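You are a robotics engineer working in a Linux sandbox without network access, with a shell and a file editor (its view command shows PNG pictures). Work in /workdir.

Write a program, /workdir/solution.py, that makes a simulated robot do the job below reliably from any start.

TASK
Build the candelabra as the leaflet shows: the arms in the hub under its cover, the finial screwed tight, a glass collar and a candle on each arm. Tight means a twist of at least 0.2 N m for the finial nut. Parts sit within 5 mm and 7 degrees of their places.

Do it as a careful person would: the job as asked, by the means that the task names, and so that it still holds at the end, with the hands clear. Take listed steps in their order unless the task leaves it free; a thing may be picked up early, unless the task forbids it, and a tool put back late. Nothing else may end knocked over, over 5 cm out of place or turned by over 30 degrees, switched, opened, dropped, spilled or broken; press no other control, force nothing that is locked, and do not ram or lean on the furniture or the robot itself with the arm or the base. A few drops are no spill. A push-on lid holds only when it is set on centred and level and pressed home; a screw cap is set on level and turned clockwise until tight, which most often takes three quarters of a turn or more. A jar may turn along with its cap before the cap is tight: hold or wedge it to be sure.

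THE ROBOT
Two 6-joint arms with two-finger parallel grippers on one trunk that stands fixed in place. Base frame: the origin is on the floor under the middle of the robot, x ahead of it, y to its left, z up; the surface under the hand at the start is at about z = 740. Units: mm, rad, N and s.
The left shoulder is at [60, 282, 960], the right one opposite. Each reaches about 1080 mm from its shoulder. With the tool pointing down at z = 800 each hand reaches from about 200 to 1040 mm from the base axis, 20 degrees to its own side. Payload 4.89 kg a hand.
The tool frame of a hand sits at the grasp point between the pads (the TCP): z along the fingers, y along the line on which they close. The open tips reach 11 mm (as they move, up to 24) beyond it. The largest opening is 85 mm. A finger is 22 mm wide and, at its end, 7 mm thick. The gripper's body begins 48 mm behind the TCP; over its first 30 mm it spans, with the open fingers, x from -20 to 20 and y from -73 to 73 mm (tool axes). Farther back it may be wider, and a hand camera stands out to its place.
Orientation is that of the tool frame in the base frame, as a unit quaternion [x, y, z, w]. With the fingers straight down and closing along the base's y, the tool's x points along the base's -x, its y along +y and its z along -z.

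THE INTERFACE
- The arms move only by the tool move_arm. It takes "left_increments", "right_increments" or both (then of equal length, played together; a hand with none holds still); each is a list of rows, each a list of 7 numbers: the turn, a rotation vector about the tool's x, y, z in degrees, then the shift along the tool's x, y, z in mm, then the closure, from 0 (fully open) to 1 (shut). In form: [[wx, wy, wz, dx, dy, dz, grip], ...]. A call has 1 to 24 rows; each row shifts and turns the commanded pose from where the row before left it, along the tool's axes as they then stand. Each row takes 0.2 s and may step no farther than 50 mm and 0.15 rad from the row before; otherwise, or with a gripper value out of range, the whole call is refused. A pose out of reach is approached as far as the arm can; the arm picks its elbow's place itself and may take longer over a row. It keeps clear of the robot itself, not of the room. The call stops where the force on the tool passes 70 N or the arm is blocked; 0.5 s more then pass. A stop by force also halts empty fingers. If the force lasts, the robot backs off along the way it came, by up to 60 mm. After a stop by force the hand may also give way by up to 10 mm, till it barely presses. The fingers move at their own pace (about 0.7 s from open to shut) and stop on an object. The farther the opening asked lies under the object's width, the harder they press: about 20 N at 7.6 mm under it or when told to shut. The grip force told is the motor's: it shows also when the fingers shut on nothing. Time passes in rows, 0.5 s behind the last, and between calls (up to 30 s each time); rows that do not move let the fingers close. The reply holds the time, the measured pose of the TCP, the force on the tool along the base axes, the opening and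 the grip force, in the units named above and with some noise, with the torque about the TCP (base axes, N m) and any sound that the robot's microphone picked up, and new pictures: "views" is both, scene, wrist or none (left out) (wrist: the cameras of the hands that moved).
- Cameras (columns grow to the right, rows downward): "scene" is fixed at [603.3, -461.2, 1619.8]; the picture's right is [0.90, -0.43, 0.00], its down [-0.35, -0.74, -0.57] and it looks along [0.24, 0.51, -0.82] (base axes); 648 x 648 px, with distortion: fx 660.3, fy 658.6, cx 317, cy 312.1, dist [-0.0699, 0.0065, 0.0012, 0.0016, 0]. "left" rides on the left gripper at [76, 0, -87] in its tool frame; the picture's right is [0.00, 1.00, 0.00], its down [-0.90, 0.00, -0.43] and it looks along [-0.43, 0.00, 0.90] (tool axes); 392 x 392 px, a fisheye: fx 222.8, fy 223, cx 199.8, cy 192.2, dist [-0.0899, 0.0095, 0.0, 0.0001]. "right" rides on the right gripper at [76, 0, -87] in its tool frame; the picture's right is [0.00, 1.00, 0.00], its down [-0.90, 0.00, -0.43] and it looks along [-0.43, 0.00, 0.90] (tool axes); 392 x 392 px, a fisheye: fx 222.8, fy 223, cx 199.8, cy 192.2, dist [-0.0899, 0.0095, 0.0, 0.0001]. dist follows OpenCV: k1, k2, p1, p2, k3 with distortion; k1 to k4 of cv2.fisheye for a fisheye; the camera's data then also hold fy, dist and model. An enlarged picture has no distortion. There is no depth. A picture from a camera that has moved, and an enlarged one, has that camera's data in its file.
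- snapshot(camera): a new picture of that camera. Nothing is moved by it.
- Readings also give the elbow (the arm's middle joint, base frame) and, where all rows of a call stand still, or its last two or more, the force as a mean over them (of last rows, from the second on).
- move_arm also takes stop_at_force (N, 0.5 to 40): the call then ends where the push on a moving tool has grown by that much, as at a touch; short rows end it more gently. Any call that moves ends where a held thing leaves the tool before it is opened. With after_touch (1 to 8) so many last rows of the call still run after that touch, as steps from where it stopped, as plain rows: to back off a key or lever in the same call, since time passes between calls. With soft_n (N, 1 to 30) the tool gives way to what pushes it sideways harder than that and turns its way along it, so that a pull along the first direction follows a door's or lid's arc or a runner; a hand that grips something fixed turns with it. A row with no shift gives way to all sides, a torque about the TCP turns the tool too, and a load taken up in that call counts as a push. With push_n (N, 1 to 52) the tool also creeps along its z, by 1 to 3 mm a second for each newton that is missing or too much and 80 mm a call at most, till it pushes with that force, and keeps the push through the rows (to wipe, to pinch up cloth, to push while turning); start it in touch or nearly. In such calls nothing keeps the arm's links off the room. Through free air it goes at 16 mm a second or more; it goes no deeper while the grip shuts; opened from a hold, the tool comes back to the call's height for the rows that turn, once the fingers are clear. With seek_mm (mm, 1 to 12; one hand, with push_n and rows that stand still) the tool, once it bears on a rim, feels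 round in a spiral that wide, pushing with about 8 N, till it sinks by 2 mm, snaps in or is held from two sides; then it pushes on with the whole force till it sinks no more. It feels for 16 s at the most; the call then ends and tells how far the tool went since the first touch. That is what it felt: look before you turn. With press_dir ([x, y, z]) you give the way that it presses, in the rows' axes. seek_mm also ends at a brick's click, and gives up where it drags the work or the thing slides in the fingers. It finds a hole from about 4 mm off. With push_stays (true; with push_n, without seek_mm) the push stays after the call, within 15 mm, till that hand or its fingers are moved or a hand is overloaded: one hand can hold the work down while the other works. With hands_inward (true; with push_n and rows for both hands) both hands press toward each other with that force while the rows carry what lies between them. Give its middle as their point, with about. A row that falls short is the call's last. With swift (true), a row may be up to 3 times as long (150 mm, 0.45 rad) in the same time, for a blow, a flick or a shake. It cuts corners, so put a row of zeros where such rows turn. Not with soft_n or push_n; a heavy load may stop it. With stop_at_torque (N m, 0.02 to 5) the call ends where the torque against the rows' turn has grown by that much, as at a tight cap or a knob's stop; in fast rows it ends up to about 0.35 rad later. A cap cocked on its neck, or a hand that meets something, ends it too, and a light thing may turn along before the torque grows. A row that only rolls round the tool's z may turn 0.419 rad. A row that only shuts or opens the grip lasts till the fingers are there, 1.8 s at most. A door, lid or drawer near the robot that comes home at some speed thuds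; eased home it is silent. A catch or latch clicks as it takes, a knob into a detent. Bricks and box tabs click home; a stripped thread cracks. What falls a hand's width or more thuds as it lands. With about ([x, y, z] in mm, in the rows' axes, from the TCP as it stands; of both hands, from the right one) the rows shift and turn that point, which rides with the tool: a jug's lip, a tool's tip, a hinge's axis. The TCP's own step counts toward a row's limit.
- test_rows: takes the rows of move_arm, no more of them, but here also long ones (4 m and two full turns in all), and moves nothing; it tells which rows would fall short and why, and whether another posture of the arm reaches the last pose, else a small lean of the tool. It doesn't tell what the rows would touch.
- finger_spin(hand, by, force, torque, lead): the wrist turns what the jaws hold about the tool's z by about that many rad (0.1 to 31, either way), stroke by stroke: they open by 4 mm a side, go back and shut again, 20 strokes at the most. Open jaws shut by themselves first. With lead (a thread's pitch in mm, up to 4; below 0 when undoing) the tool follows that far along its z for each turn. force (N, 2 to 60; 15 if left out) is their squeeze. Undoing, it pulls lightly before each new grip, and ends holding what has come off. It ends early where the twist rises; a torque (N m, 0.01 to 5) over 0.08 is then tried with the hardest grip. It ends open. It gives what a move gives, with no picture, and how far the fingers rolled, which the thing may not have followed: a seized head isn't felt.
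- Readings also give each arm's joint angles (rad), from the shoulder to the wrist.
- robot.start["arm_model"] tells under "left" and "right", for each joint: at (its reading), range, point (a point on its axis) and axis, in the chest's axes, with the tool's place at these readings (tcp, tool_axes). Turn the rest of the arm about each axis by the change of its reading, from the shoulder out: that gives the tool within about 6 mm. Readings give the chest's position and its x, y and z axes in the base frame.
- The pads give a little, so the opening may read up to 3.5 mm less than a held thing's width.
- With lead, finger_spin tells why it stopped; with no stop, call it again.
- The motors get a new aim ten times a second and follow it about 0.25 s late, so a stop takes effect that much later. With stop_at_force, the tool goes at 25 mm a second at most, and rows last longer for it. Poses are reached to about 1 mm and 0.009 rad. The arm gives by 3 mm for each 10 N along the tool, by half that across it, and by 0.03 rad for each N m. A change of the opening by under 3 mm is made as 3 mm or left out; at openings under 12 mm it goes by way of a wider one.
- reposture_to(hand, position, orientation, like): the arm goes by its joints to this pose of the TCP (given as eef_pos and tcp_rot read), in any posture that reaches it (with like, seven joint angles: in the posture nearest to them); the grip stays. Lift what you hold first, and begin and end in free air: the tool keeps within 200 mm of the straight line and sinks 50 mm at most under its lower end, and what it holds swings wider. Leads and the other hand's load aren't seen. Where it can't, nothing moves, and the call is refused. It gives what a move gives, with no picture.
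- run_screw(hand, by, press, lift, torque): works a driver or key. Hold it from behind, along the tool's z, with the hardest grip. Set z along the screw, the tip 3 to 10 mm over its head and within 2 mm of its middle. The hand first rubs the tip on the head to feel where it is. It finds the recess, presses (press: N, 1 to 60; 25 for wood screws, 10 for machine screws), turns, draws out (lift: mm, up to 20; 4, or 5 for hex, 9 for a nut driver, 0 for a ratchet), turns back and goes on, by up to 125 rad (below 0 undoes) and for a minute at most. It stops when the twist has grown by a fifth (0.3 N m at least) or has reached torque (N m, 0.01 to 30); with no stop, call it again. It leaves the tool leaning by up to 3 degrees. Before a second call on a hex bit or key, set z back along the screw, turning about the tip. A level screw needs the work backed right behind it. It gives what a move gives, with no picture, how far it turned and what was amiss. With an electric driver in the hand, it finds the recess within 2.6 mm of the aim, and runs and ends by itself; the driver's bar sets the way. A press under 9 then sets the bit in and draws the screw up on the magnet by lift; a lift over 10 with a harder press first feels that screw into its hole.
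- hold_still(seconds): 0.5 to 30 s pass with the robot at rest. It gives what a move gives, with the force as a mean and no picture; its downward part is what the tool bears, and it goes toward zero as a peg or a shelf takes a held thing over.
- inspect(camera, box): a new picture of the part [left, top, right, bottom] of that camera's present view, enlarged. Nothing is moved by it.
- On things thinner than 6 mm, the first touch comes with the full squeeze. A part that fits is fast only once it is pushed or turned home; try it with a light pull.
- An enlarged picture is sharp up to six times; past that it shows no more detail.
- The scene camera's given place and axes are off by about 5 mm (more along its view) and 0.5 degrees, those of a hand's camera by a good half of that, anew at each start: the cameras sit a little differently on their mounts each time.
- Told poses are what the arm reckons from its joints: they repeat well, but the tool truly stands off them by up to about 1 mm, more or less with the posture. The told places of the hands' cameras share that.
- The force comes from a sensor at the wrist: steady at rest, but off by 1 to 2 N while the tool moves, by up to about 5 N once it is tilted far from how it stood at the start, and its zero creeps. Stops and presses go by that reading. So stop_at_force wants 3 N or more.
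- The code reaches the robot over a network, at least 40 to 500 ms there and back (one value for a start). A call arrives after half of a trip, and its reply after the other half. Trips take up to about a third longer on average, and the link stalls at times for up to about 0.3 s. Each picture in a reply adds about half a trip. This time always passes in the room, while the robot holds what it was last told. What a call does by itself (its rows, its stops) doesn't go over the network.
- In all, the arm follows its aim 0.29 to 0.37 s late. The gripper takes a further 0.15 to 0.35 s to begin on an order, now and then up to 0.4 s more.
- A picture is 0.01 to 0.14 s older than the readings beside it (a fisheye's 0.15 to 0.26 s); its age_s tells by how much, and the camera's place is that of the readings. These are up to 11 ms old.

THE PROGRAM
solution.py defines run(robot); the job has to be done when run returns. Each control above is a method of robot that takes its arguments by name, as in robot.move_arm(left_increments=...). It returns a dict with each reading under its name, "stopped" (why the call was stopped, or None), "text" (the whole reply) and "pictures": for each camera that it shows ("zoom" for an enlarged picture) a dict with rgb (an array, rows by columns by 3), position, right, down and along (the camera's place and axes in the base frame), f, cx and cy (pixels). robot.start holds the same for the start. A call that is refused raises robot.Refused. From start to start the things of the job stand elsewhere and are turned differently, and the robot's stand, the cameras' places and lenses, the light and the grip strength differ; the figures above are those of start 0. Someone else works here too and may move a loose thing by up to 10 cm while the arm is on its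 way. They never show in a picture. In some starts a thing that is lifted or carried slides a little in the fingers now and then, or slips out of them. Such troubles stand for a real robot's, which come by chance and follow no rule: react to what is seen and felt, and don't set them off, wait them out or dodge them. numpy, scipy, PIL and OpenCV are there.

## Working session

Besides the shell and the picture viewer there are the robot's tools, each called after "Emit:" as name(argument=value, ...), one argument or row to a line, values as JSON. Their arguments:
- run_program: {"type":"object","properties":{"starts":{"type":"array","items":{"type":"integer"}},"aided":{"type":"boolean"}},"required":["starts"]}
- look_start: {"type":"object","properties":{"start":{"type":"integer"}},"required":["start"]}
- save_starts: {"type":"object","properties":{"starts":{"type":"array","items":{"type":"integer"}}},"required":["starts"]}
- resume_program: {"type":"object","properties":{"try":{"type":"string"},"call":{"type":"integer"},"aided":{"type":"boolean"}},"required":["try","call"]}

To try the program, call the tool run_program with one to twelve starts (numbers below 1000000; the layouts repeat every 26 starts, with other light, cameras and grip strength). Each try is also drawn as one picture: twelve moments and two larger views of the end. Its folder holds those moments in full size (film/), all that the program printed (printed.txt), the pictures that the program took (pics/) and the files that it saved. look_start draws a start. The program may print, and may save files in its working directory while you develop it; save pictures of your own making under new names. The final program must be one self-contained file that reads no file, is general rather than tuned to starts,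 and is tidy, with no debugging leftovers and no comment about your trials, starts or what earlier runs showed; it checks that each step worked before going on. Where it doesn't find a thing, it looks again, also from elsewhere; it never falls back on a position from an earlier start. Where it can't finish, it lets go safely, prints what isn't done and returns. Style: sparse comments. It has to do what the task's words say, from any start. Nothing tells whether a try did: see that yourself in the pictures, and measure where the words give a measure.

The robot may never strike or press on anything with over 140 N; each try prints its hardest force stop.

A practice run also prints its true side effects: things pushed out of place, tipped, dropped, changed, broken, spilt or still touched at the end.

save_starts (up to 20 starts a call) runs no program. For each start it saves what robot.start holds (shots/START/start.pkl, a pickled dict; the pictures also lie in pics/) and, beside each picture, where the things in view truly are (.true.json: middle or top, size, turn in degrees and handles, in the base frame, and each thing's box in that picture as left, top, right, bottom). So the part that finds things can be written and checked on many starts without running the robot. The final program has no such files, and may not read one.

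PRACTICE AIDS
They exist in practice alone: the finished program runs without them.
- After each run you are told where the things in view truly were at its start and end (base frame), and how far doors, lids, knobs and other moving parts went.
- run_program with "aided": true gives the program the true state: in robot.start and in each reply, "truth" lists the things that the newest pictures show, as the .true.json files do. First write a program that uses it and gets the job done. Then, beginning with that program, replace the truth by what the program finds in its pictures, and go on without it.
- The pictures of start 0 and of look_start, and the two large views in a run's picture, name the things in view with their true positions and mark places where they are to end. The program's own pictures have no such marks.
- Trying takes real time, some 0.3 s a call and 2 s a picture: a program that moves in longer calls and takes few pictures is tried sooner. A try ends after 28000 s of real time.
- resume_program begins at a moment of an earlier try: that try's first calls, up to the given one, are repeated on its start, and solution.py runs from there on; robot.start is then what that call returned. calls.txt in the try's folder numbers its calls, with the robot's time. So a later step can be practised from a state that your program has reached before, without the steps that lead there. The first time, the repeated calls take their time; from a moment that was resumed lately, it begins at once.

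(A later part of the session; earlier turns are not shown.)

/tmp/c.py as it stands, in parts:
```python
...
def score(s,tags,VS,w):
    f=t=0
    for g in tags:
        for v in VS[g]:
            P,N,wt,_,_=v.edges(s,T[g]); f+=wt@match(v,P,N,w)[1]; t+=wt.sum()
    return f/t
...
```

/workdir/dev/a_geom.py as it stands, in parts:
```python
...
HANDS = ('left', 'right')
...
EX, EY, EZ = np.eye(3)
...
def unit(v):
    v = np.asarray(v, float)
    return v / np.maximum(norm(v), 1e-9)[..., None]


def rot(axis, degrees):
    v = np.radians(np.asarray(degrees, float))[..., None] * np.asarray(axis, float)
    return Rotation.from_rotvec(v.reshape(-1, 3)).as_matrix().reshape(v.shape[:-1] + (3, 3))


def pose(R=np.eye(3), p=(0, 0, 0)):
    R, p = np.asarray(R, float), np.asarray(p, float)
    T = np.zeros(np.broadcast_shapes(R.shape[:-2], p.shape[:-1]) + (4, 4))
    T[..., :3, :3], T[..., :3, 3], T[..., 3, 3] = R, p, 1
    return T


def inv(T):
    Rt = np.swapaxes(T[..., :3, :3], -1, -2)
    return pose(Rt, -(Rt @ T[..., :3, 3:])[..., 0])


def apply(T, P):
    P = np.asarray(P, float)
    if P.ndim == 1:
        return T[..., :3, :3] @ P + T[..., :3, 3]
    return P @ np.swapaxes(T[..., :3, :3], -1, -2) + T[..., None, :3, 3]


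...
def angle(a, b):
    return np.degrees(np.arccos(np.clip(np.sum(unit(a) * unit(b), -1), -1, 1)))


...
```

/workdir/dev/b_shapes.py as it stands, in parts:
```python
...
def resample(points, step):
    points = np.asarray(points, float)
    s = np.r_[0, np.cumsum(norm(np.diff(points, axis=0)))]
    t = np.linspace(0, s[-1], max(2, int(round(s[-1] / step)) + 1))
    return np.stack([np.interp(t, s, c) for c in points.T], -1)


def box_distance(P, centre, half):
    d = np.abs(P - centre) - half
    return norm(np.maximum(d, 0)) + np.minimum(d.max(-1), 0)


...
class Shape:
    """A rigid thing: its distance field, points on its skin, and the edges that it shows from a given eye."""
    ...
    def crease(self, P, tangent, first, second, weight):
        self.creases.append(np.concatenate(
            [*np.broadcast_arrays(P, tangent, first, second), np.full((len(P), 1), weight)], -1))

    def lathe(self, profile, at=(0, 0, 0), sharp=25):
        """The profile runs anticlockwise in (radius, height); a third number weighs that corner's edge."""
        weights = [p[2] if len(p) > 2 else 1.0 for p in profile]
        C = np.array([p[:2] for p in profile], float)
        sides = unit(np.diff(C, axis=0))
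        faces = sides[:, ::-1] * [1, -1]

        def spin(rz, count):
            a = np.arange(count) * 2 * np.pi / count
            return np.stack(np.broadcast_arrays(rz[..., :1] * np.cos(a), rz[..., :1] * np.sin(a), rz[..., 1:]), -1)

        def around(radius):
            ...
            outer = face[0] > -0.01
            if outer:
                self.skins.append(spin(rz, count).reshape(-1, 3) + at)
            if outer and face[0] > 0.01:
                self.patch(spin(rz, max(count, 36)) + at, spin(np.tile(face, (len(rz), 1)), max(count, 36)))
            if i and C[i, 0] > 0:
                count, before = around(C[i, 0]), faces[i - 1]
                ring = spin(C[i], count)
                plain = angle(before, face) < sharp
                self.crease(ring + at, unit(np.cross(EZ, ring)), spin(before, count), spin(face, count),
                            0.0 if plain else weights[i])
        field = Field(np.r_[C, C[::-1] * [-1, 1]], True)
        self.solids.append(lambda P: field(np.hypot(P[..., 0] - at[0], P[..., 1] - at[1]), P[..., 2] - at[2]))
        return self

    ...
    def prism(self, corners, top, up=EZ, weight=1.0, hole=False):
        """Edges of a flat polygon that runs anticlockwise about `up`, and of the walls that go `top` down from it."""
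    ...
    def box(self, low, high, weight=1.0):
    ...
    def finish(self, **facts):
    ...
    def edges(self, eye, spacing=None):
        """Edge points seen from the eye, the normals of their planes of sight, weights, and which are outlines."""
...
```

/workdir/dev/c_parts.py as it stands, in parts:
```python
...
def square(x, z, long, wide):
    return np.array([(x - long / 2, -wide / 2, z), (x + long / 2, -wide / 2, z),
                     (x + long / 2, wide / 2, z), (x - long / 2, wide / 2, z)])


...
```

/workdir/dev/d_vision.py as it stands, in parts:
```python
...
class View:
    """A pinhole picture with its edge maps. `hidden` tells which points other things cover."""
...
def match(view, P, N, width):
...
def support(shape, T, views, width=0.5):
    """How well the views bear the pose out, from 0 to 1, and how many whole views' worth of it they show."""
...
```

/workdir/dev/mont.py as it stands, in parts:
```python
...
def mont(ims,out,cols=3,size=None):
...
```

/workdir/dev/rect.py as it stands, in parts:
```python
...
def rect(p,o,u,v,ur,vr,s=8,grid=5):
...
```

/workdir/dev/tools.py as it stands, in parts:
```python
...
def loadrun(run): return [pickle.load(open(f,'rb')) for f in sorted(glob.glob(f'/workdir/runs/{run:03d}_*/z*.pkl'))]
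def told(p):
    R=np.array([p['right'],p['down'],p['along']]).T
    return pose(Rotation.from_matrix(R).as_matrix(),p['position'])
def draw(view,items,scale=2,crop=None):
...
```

View /workdir/m1.png

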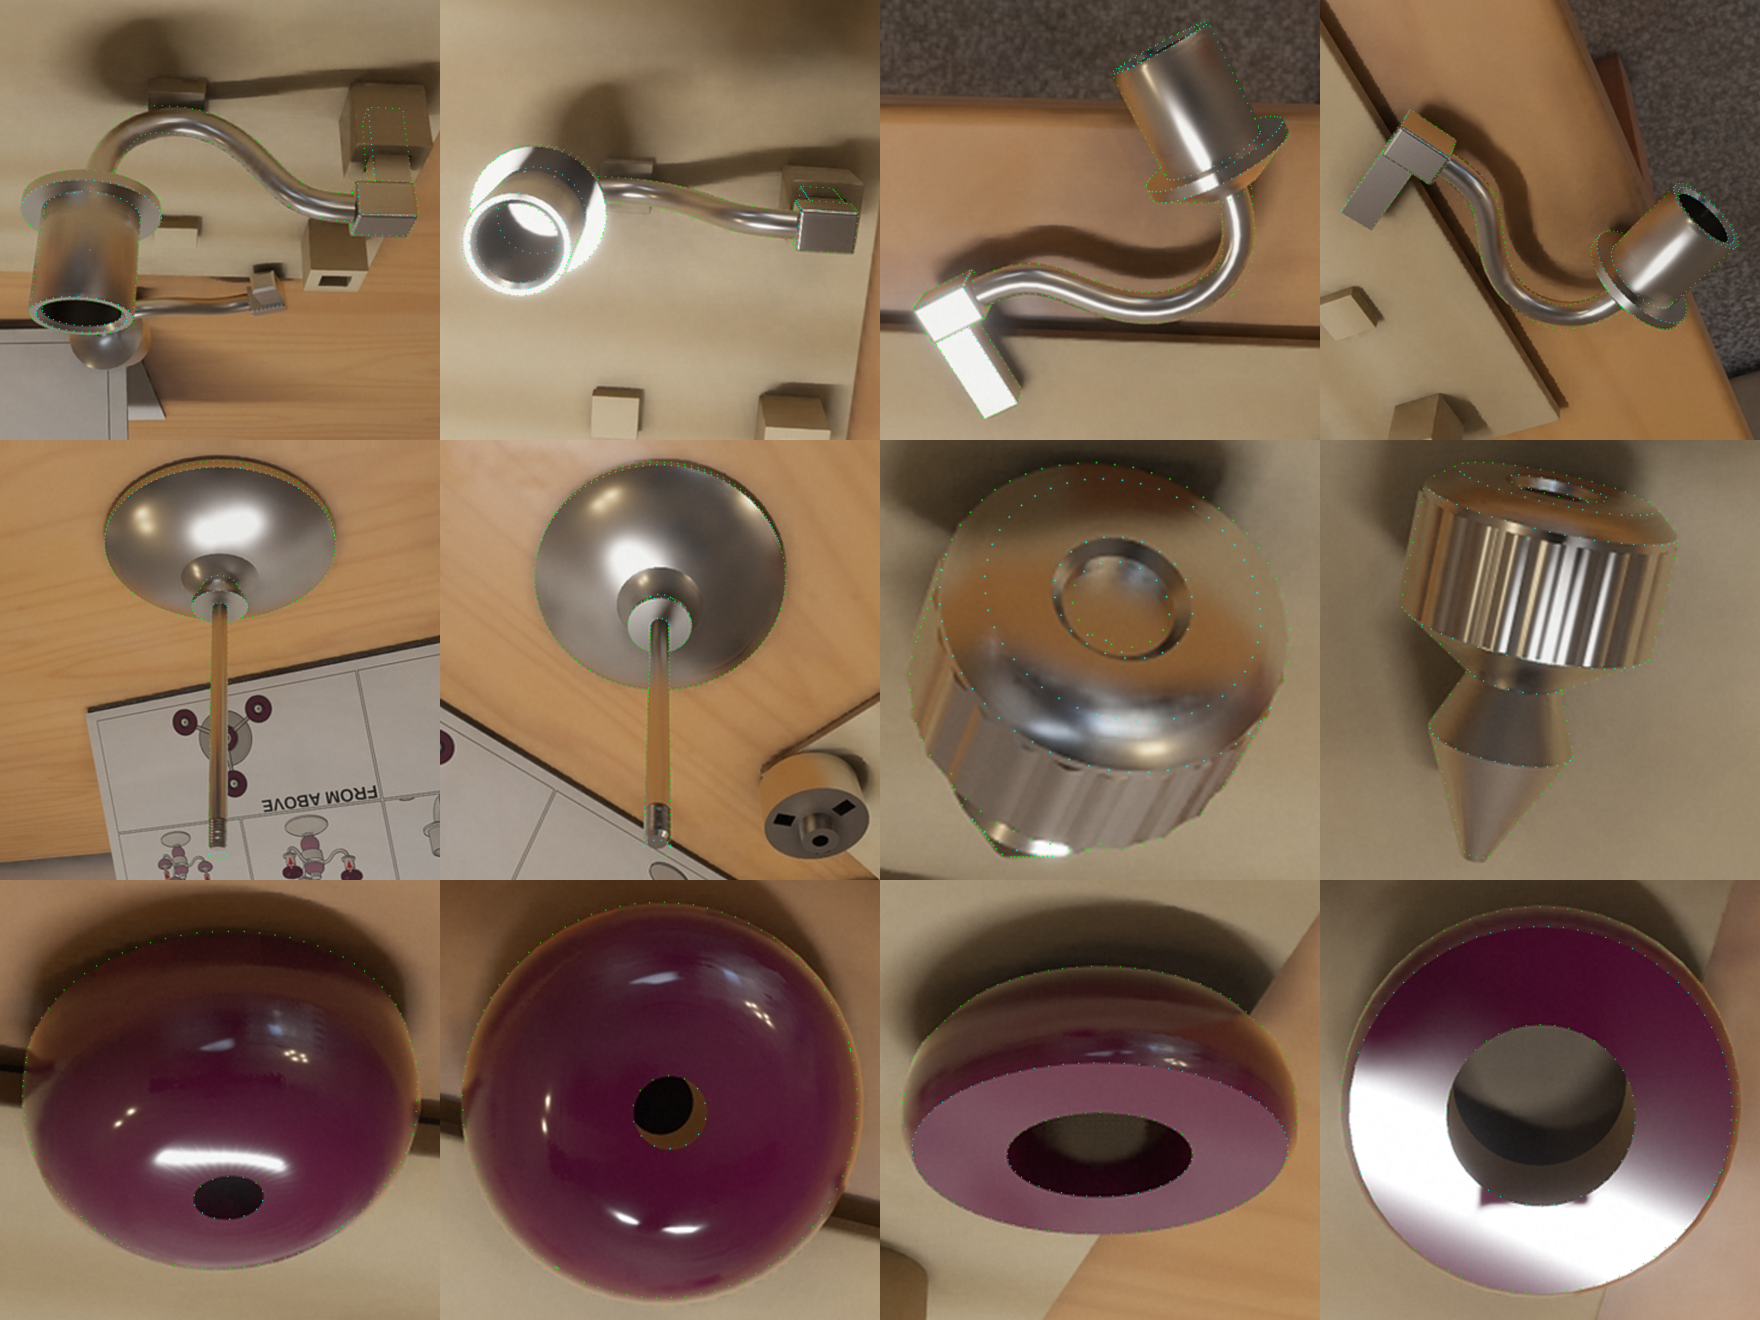

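```bash
cd /workdir; cat > /tmp/e.py <<'EOF'
src=open('/tmp/b.py').read().split("if __name__")[0]; exec(src)
from rect import rect
V,T,Ms=pickle.load(open('/tmp/shape.pkl','rb'))
Z7=Z; Z=loadrun(8)
def fixed(p):
    C=told(p)@Ms[p['hand']]; q=dict(p); q['position']=C[:3,3]; q['right'],q['down'],q['along']=C[:3,:3].T; return q
ims=[]
p=[p for p in Z if p['tag']=='boardL'][1]; R=rot(EZ,-91)
ims.append(rect(fixed(p),[785,399,747],R[:,0],R[:,1],(-130,130),(-135,135),s=2.6,grid=10))
p=[p for p in Z if p['tag']=='boardR'][1]; R=rot(EZ,-80)
ims.append(rect(fixed(p),[803,-177,749],R[:,0],R[:,1],(-130,130),(-135,135),s=2.6,grid=10))
ims+=[p['rgb'][...,::-1] for p in Z if p['tag']=='leaflet'][:1]
p=Z7[3]; C=told(p)@pose(np.array([[0,1,0],[-.9028,0,-.43],[-.43,0,.9028]]),[0,0,0]); Tt=pose(C[:3,:3],C[:3,3]-C[:3,:3]@[76,0,-87])
ims.append(rect(fixed(p),apply(Tt,[11,0,0]),Tt[:3,1],-Tt[:3,2],(-30,30),(-30,30),s=11)); print(p['open'])
for p in (Z7[0],Z7[3]):
  ims.append(rect(fixed(p),apply(Tt,[0,p['open']['left']/2,0]),Tt[:3,0],-Tt[:3,2],(-30,30),(-30,30),s=11)); print(p['open'])
for i in (3,4,5): ims[i]=(255*(ims[i]/255.)**.55).astype(np.uint8)
mont(ims,'/workdir/m1.png',3,600)
print([t for p in Z for t in p['truth'] if t['name']=='leaflet'][:1])
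for f in glob.glob('/workdir/shots/*/pics/*.true.json'):
    import json
    for t in json.load(open(f))['things']:
        if t['name']=='leaflet': print(f[15:17],t)
EOF
python3 /tmp/e.py
```

```text
0.09295320510864258
{'left': 33.9, 'right': 85.1}
{'left': 85.1, 'right': 85.1}
{'left': 33.9, 'right': 85.1}
[{'name': 'leaflet', 'centre': [1092.0, 207.0, 873.0], 'size': [420.0, 193.0, 265.0], 'yaw': -86.0, 'tilt': 0, 'foot_top_z': [740.0, 1005.0]}]
```

View /workdir/m1.png

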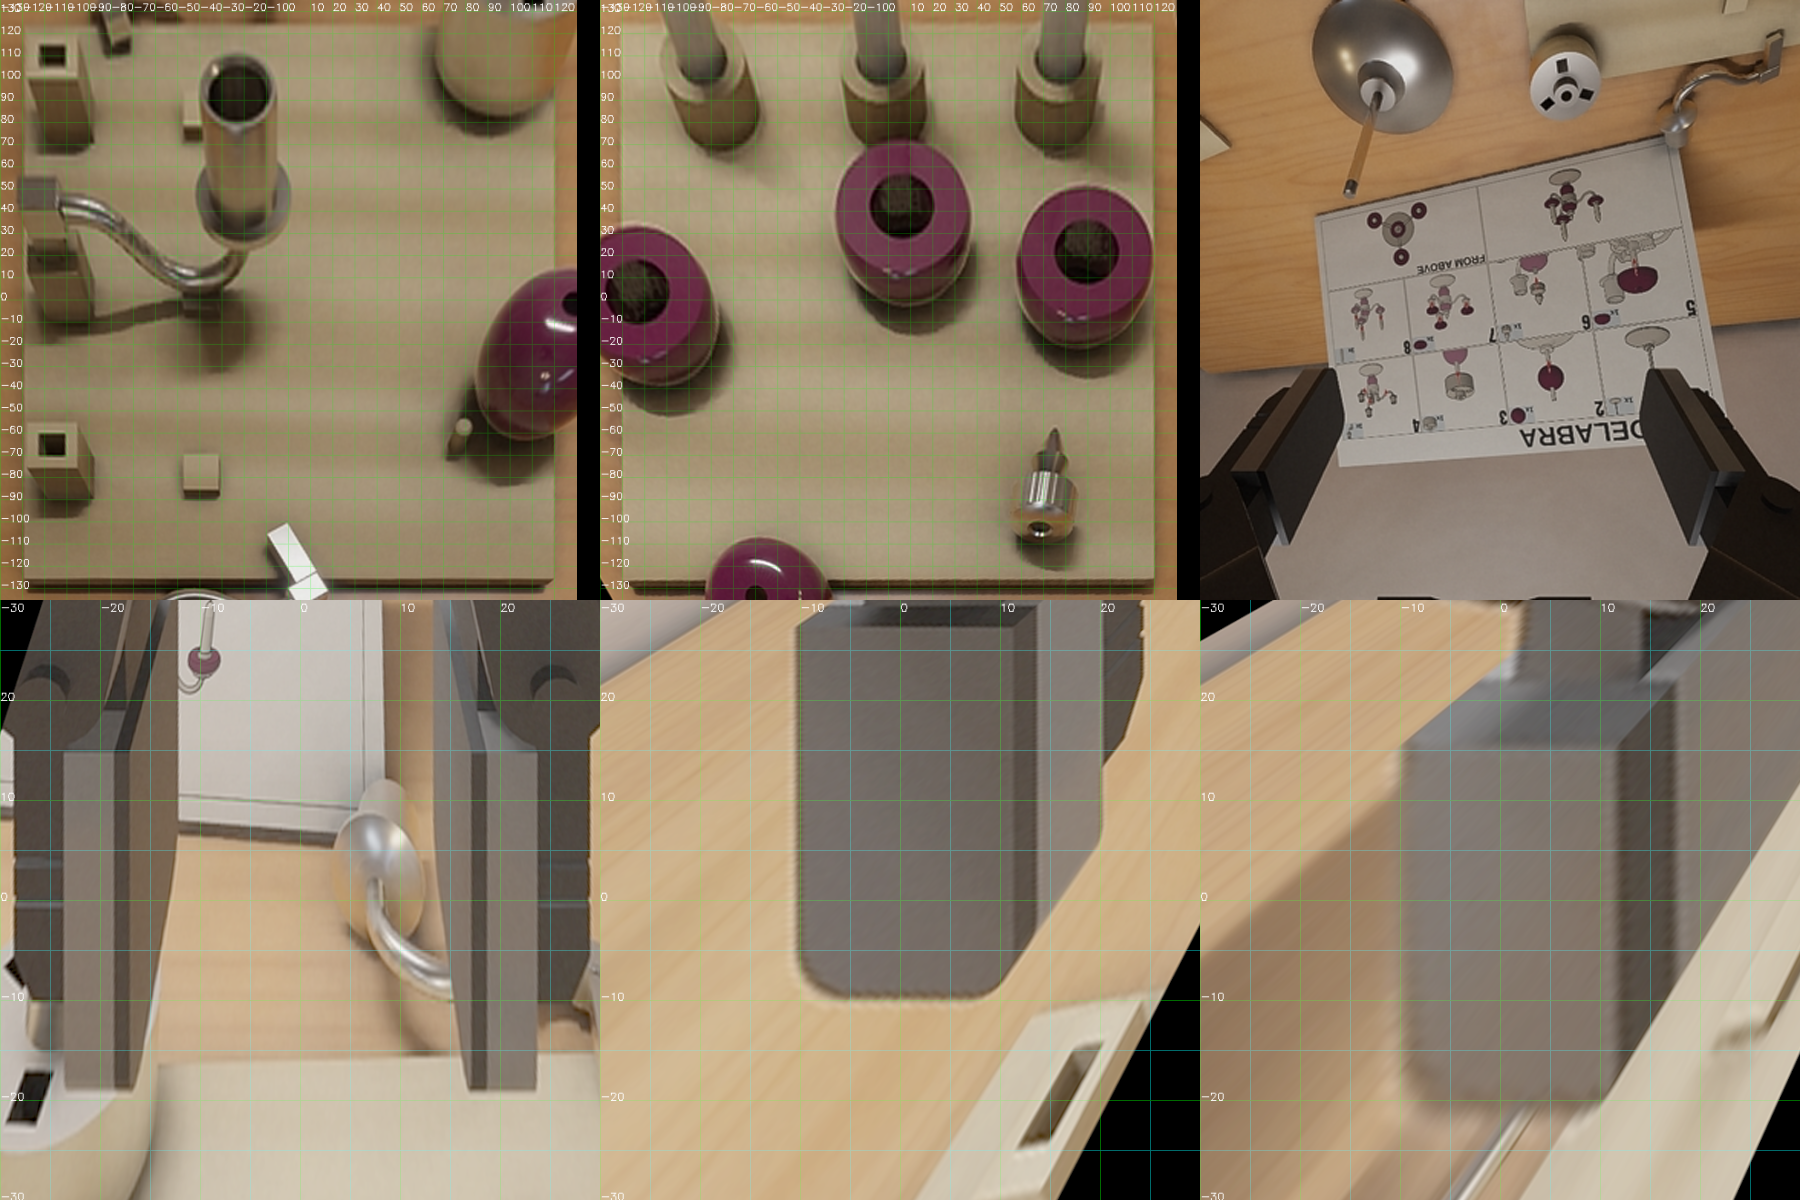

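```bash
cd /workdir; python3 - <<'EOF'
s=open('dev/b_shapes.py').read()
s=s.replace("""        weights = [p[2] if len(p) > 2 else 1.0 for p in profile]
""","")
s=s.replace("""                plain = angle(before, face) < sharp
                self.crease(ring + at, unit(np.cross(EZ, ring)), spin(before, count), spin(face, count),
                            0.0 if plain else weights[i])""","""                weight = profile[i][2] if len(profile[i]) > 2 else float(angle(before, face) > 25)
                self.crease(ring + at, unit(np.cross(EZ, ring)), spin(before, count), spin(face, count), weight)""")
s=s.replace("at=(0, 0, 0), sharp=25)","at=(0, 0, 0))")
open('dev/b_shapes.py','w').write(s)
EOF
cat > /tmp/f.py <<'EOF'
src=open('/tmp/b.py').read().split("if __name__")[0]; exec(src)
V,T,Ms=pickle.load(open('/tmp/shape.pkl','rb'))
Z7=Z; Z=loadrun(8)
CR=np.array([[0,1,0],[-.9028,0,-.43],[-.43,0,.9028]]).T
MOUNT=pose(Rotation.from_matrix(CR).as_matrix(),[76,0,-87])
def views(ps): return [View(p,told(p)@Ms[p['hand']]) for p in ps]
def descend(name,v,score,steps=(1,.5,.25,.1),rounds=2):
    best=score(v); b0=best
    for _ in range(rounds):
      for st in steps:
        for k in v:
            for sg in (1,-1):
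                for _ in range(6):
                    u=dict(v); u[k]=round(v[k]+sg*st,2); sc=score(u)
                    if sc>best+.0003: best=sc; v.update(u)
                    else: break
    print(name,round(b0,3),round(best,3),v,flush=True)
def sc(items,ws):
    f=t=0
    for s,X,v in items:
        P,N,wt,_,_=v.edges(s,X)
        for w in ws: f+=wt@match(v,P,N,w)[1]; t+=wt.sum()
    return f/t
def foot(v): return Shape('foot',3.).lathe([(0,0),(60,0),(60,v['a']),(v['b'],9.5,0),(v['c'],14,0),(v['d'],v['e'],1),(v['f'],v['g'],0),(14,v['h'],.5),(14,v['i']),(4,v['i'],.5),(4,161,.5),(3.2,162,.5),(0,162)]).finish()
vs=views([p for p in Z if p['tag']=='foot']); v=dict(a=4,b=48,c=36,d=20,e=19,f=8.5,g=26,h=38,i=40,z=739)
F=lambda v:pose(np.eye(3),[*T['foot'][:2,3],v['z']])
descend('foot',v,lambda v:sc([(foot(v),F(v),w) for w in vs],(1,.4)),rounds=1); ims=[draw(w,[(foot(v),F(v))],3,1.1) for w in vs[1:3]]
def pads(v,w):
    s=Shape('pads',1.5); tip=v['tip']+np.sqrt(57.15**2-(w/2-v['piv'])**2)-np.sqrt(57.15**2-(42.5-v['piv'])**2); r=v['r']; h=v['h']
    a=np.radians(np.linspace(0,90,4)); c=np.c_[h-r+r*np.cos(a),tip-r+r*np.sin(a)]
    poly=np.r_[[[h,tip-v['len']]],c,c[::-1]*[-1,1],[[-h,tip-v['len']]]]
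    for sg in (1,-1):
        y0=sg*(w/2+v['in']); P=np.c_[poly[:,0],np.full(len(poly),y0),poly[:,1]]
        s.prism(P[::sg],v['th'],-sg*EY)
        s.crease(resample([[h,y0+sg*v['sil'],tip-v['len']],[h,y0+sg*v['sil'],tip-r]],1.5),EZ,EX,EX,1.)
        s.skins.append(P); s.solids.append(lambda Q,c=(0,y0+sg*v['th']/2,tip-v['len']/2-1):box_distance(Q,c,(h,v['th']/2,v['len']/2-1)))
    return s.finish()
ps=[p for p in Z7 if p['tag']=='finger']; vs=views(ps); v={'tip':10,'piv':5,'r':5,'h':11,'len':37.5,'in':-.3,'th':6.8,'sil':1.5}
def Tt(p): return told(p)@inv(MOUNT)
descend('pads',v,lambda v:sc([(pads(v,p['open'][p['hand']]),Tt(p),w) for p,w in zip(ps,vs)],(.5,.2)),steps=(.5,.2,.1))
for h in HANDS:
    idx=[i for i,p in enumerate(ps) if p['hand']==h]
    for sel in (idx[:2],idx[3:]):
        vv=[View(ps[i],MOUNT@Ms[h]) for i in sel]; s=pads(v,ps[sel[0]]['open'][h]); X=fit(s,np.eye(4),vv,(1,.7,.5,.3,.2,.2,.2),rounds=4)
        print(h,X[:3,3],np.degrees(Rotation.from_matrix(X[:3,:3]).as_rotvec()),support(s,X,vv,.2))
        if h=='left': ims.append(draw(vv[0],[(s,X)],2))
def boardL(v):
    s=Shape('b',4.).box((-120,-125,0),(120,125,8))
    for y in (-80,0,80):
        s.box((v['sx']-v['sl'],y-v['sw'],8),(v['sx']+v['sl'],y+v['sw'],v['sh']),.5).box((v['px']-8,y-8,8),(v['px']+8,y+8,v['ph']),.5)
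        s.prism(square(v['sx'],v['sh'],11.5,9.5)+[0,y,0],0,hole=True)
    return s.lathe([(0,8),(v['r'],8),(v['r'],v['h']-1),(2.5,v['h']),(0,v['h'])],(v['x'],v['y'],0)).finish()
def boardR(v):
    s=Shape('b',4.).box((-120,-125,0),(120,125,8))
    for x in (-75,0,75): s.lathe([(v['ri'],8),(v['ro'],8),(v['ro'],v['h']),(v['ri'],v['h']),(v['ri'],8)],(x,v['y'],0))
    return s.finish()
for tag,fn,X,v in (('boardL',boardL,pose(rot(EZ,-91),[785,399,739]),dict(sx=-98,sl=10,sw=9,sh=29,px=-40,ph=12,r=3.5,h=20,x=75,y=-68)),('boardR',boardR,pose(rot(EZ,-80),[803,-177,741]),dict(ri=11,ro=17,h=24,y=85))):
    vs=views([p for p in Z if p['tag']==tag]); X=fit(fn(v),X,vs); print(X[:3,3])
    descend(tag,v,lambda v:sc([(fn(v),X,w) for w in vs],(1.5,.6)),steps=(2,1,.5),rounds=1); ims.append(draw(vs[0],[(fn(v),X)],2))
def leaf(v):
    P=np.array([(-210,0,v['z0']),(210,0,v['z0']),(210,v['d'],v['h']),(-210,v['d'],v['h'])]); s=Shape('l',8.).prism(P,0,unit([0,-v['h'],v['d']]))
    s.skins.append(P); s.solids.append(lambda Q:np.full(Q.shape[:-1],9.)); return s.finish()
v=dict(z0=1,d=150,h=265); X=pose(rot(EZ,-86),[1092-96.3,207-6.7,739]); vs=views([p for p in Z if p['tag']=='leaflet'])
descend('leaf',v,lambda v:sc([(leaf(v),X,w) for w in vs],(6,2)),steps=(8,3,1),rounds=2); ims+=[draw(w,[(leaf(v),X)],2) for w in vs[:2]]
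mont(ims,'/workdir/m1.png',4,440)
EOF
time python3 /tmp/f.py
```

```text
0.09019327163696289
foot 0.471 0.599 {'a': 5.75, 'b': 48, 'c': 36, 'd': 19.85, 'e': 21.6, 'f': 8.5, 'g': 27, 'h': 39.25, 'i': 39.75, 'z': 739.1}
pads 0.313 0.572 {'tip': 9.5, 'piv': 4.0, 'r': 4.3, 'h': 11.2, 'len': 37.5, 'in': 0.4, 'th': 6.4, 'sil': 1.3}
left [-0.24  0.01  1.34] [-0.04  0.19 -0.11] (np.float64(0.6549271364519385), np.float64(1.0))
left [-0.62  0.    0.78] [-0.04  0.8  -0.14] (np.float64(0.6022899088319627), np.float64(1.0))
right [ 0.5  -0.03 -0.13] [-0.06  0.15 -0.21] (np.float64(0.649178056296845), np.float64(1.0))
right [-0.28 -0.01 -0.19] [-0.05  0.99 -0.2 ] (np.float64(0.5853227499297796), np.float64(1.0))
[784.16 398.81 738.79]
boardL 0.499 0.528 {'sx': -98, 'sl': 10.5, 'sw': 9, 'sh': 29, 'px': -39, 'ph': 13, 'r': 5.0, 'h': 18, 'x': 76, 'y': -67}
[ 802.29 -176.78  741.09]
boardR 0.5 0.522 {'ri': 11, 'ro': 18, 'h': 23.5, 'y': 86}
leaf 0.633 0.692 {'z0': 5, 'd': 151, 'h': 265}
real	0m34.982s
user	0m34.276s
sys	0m0.871s
```

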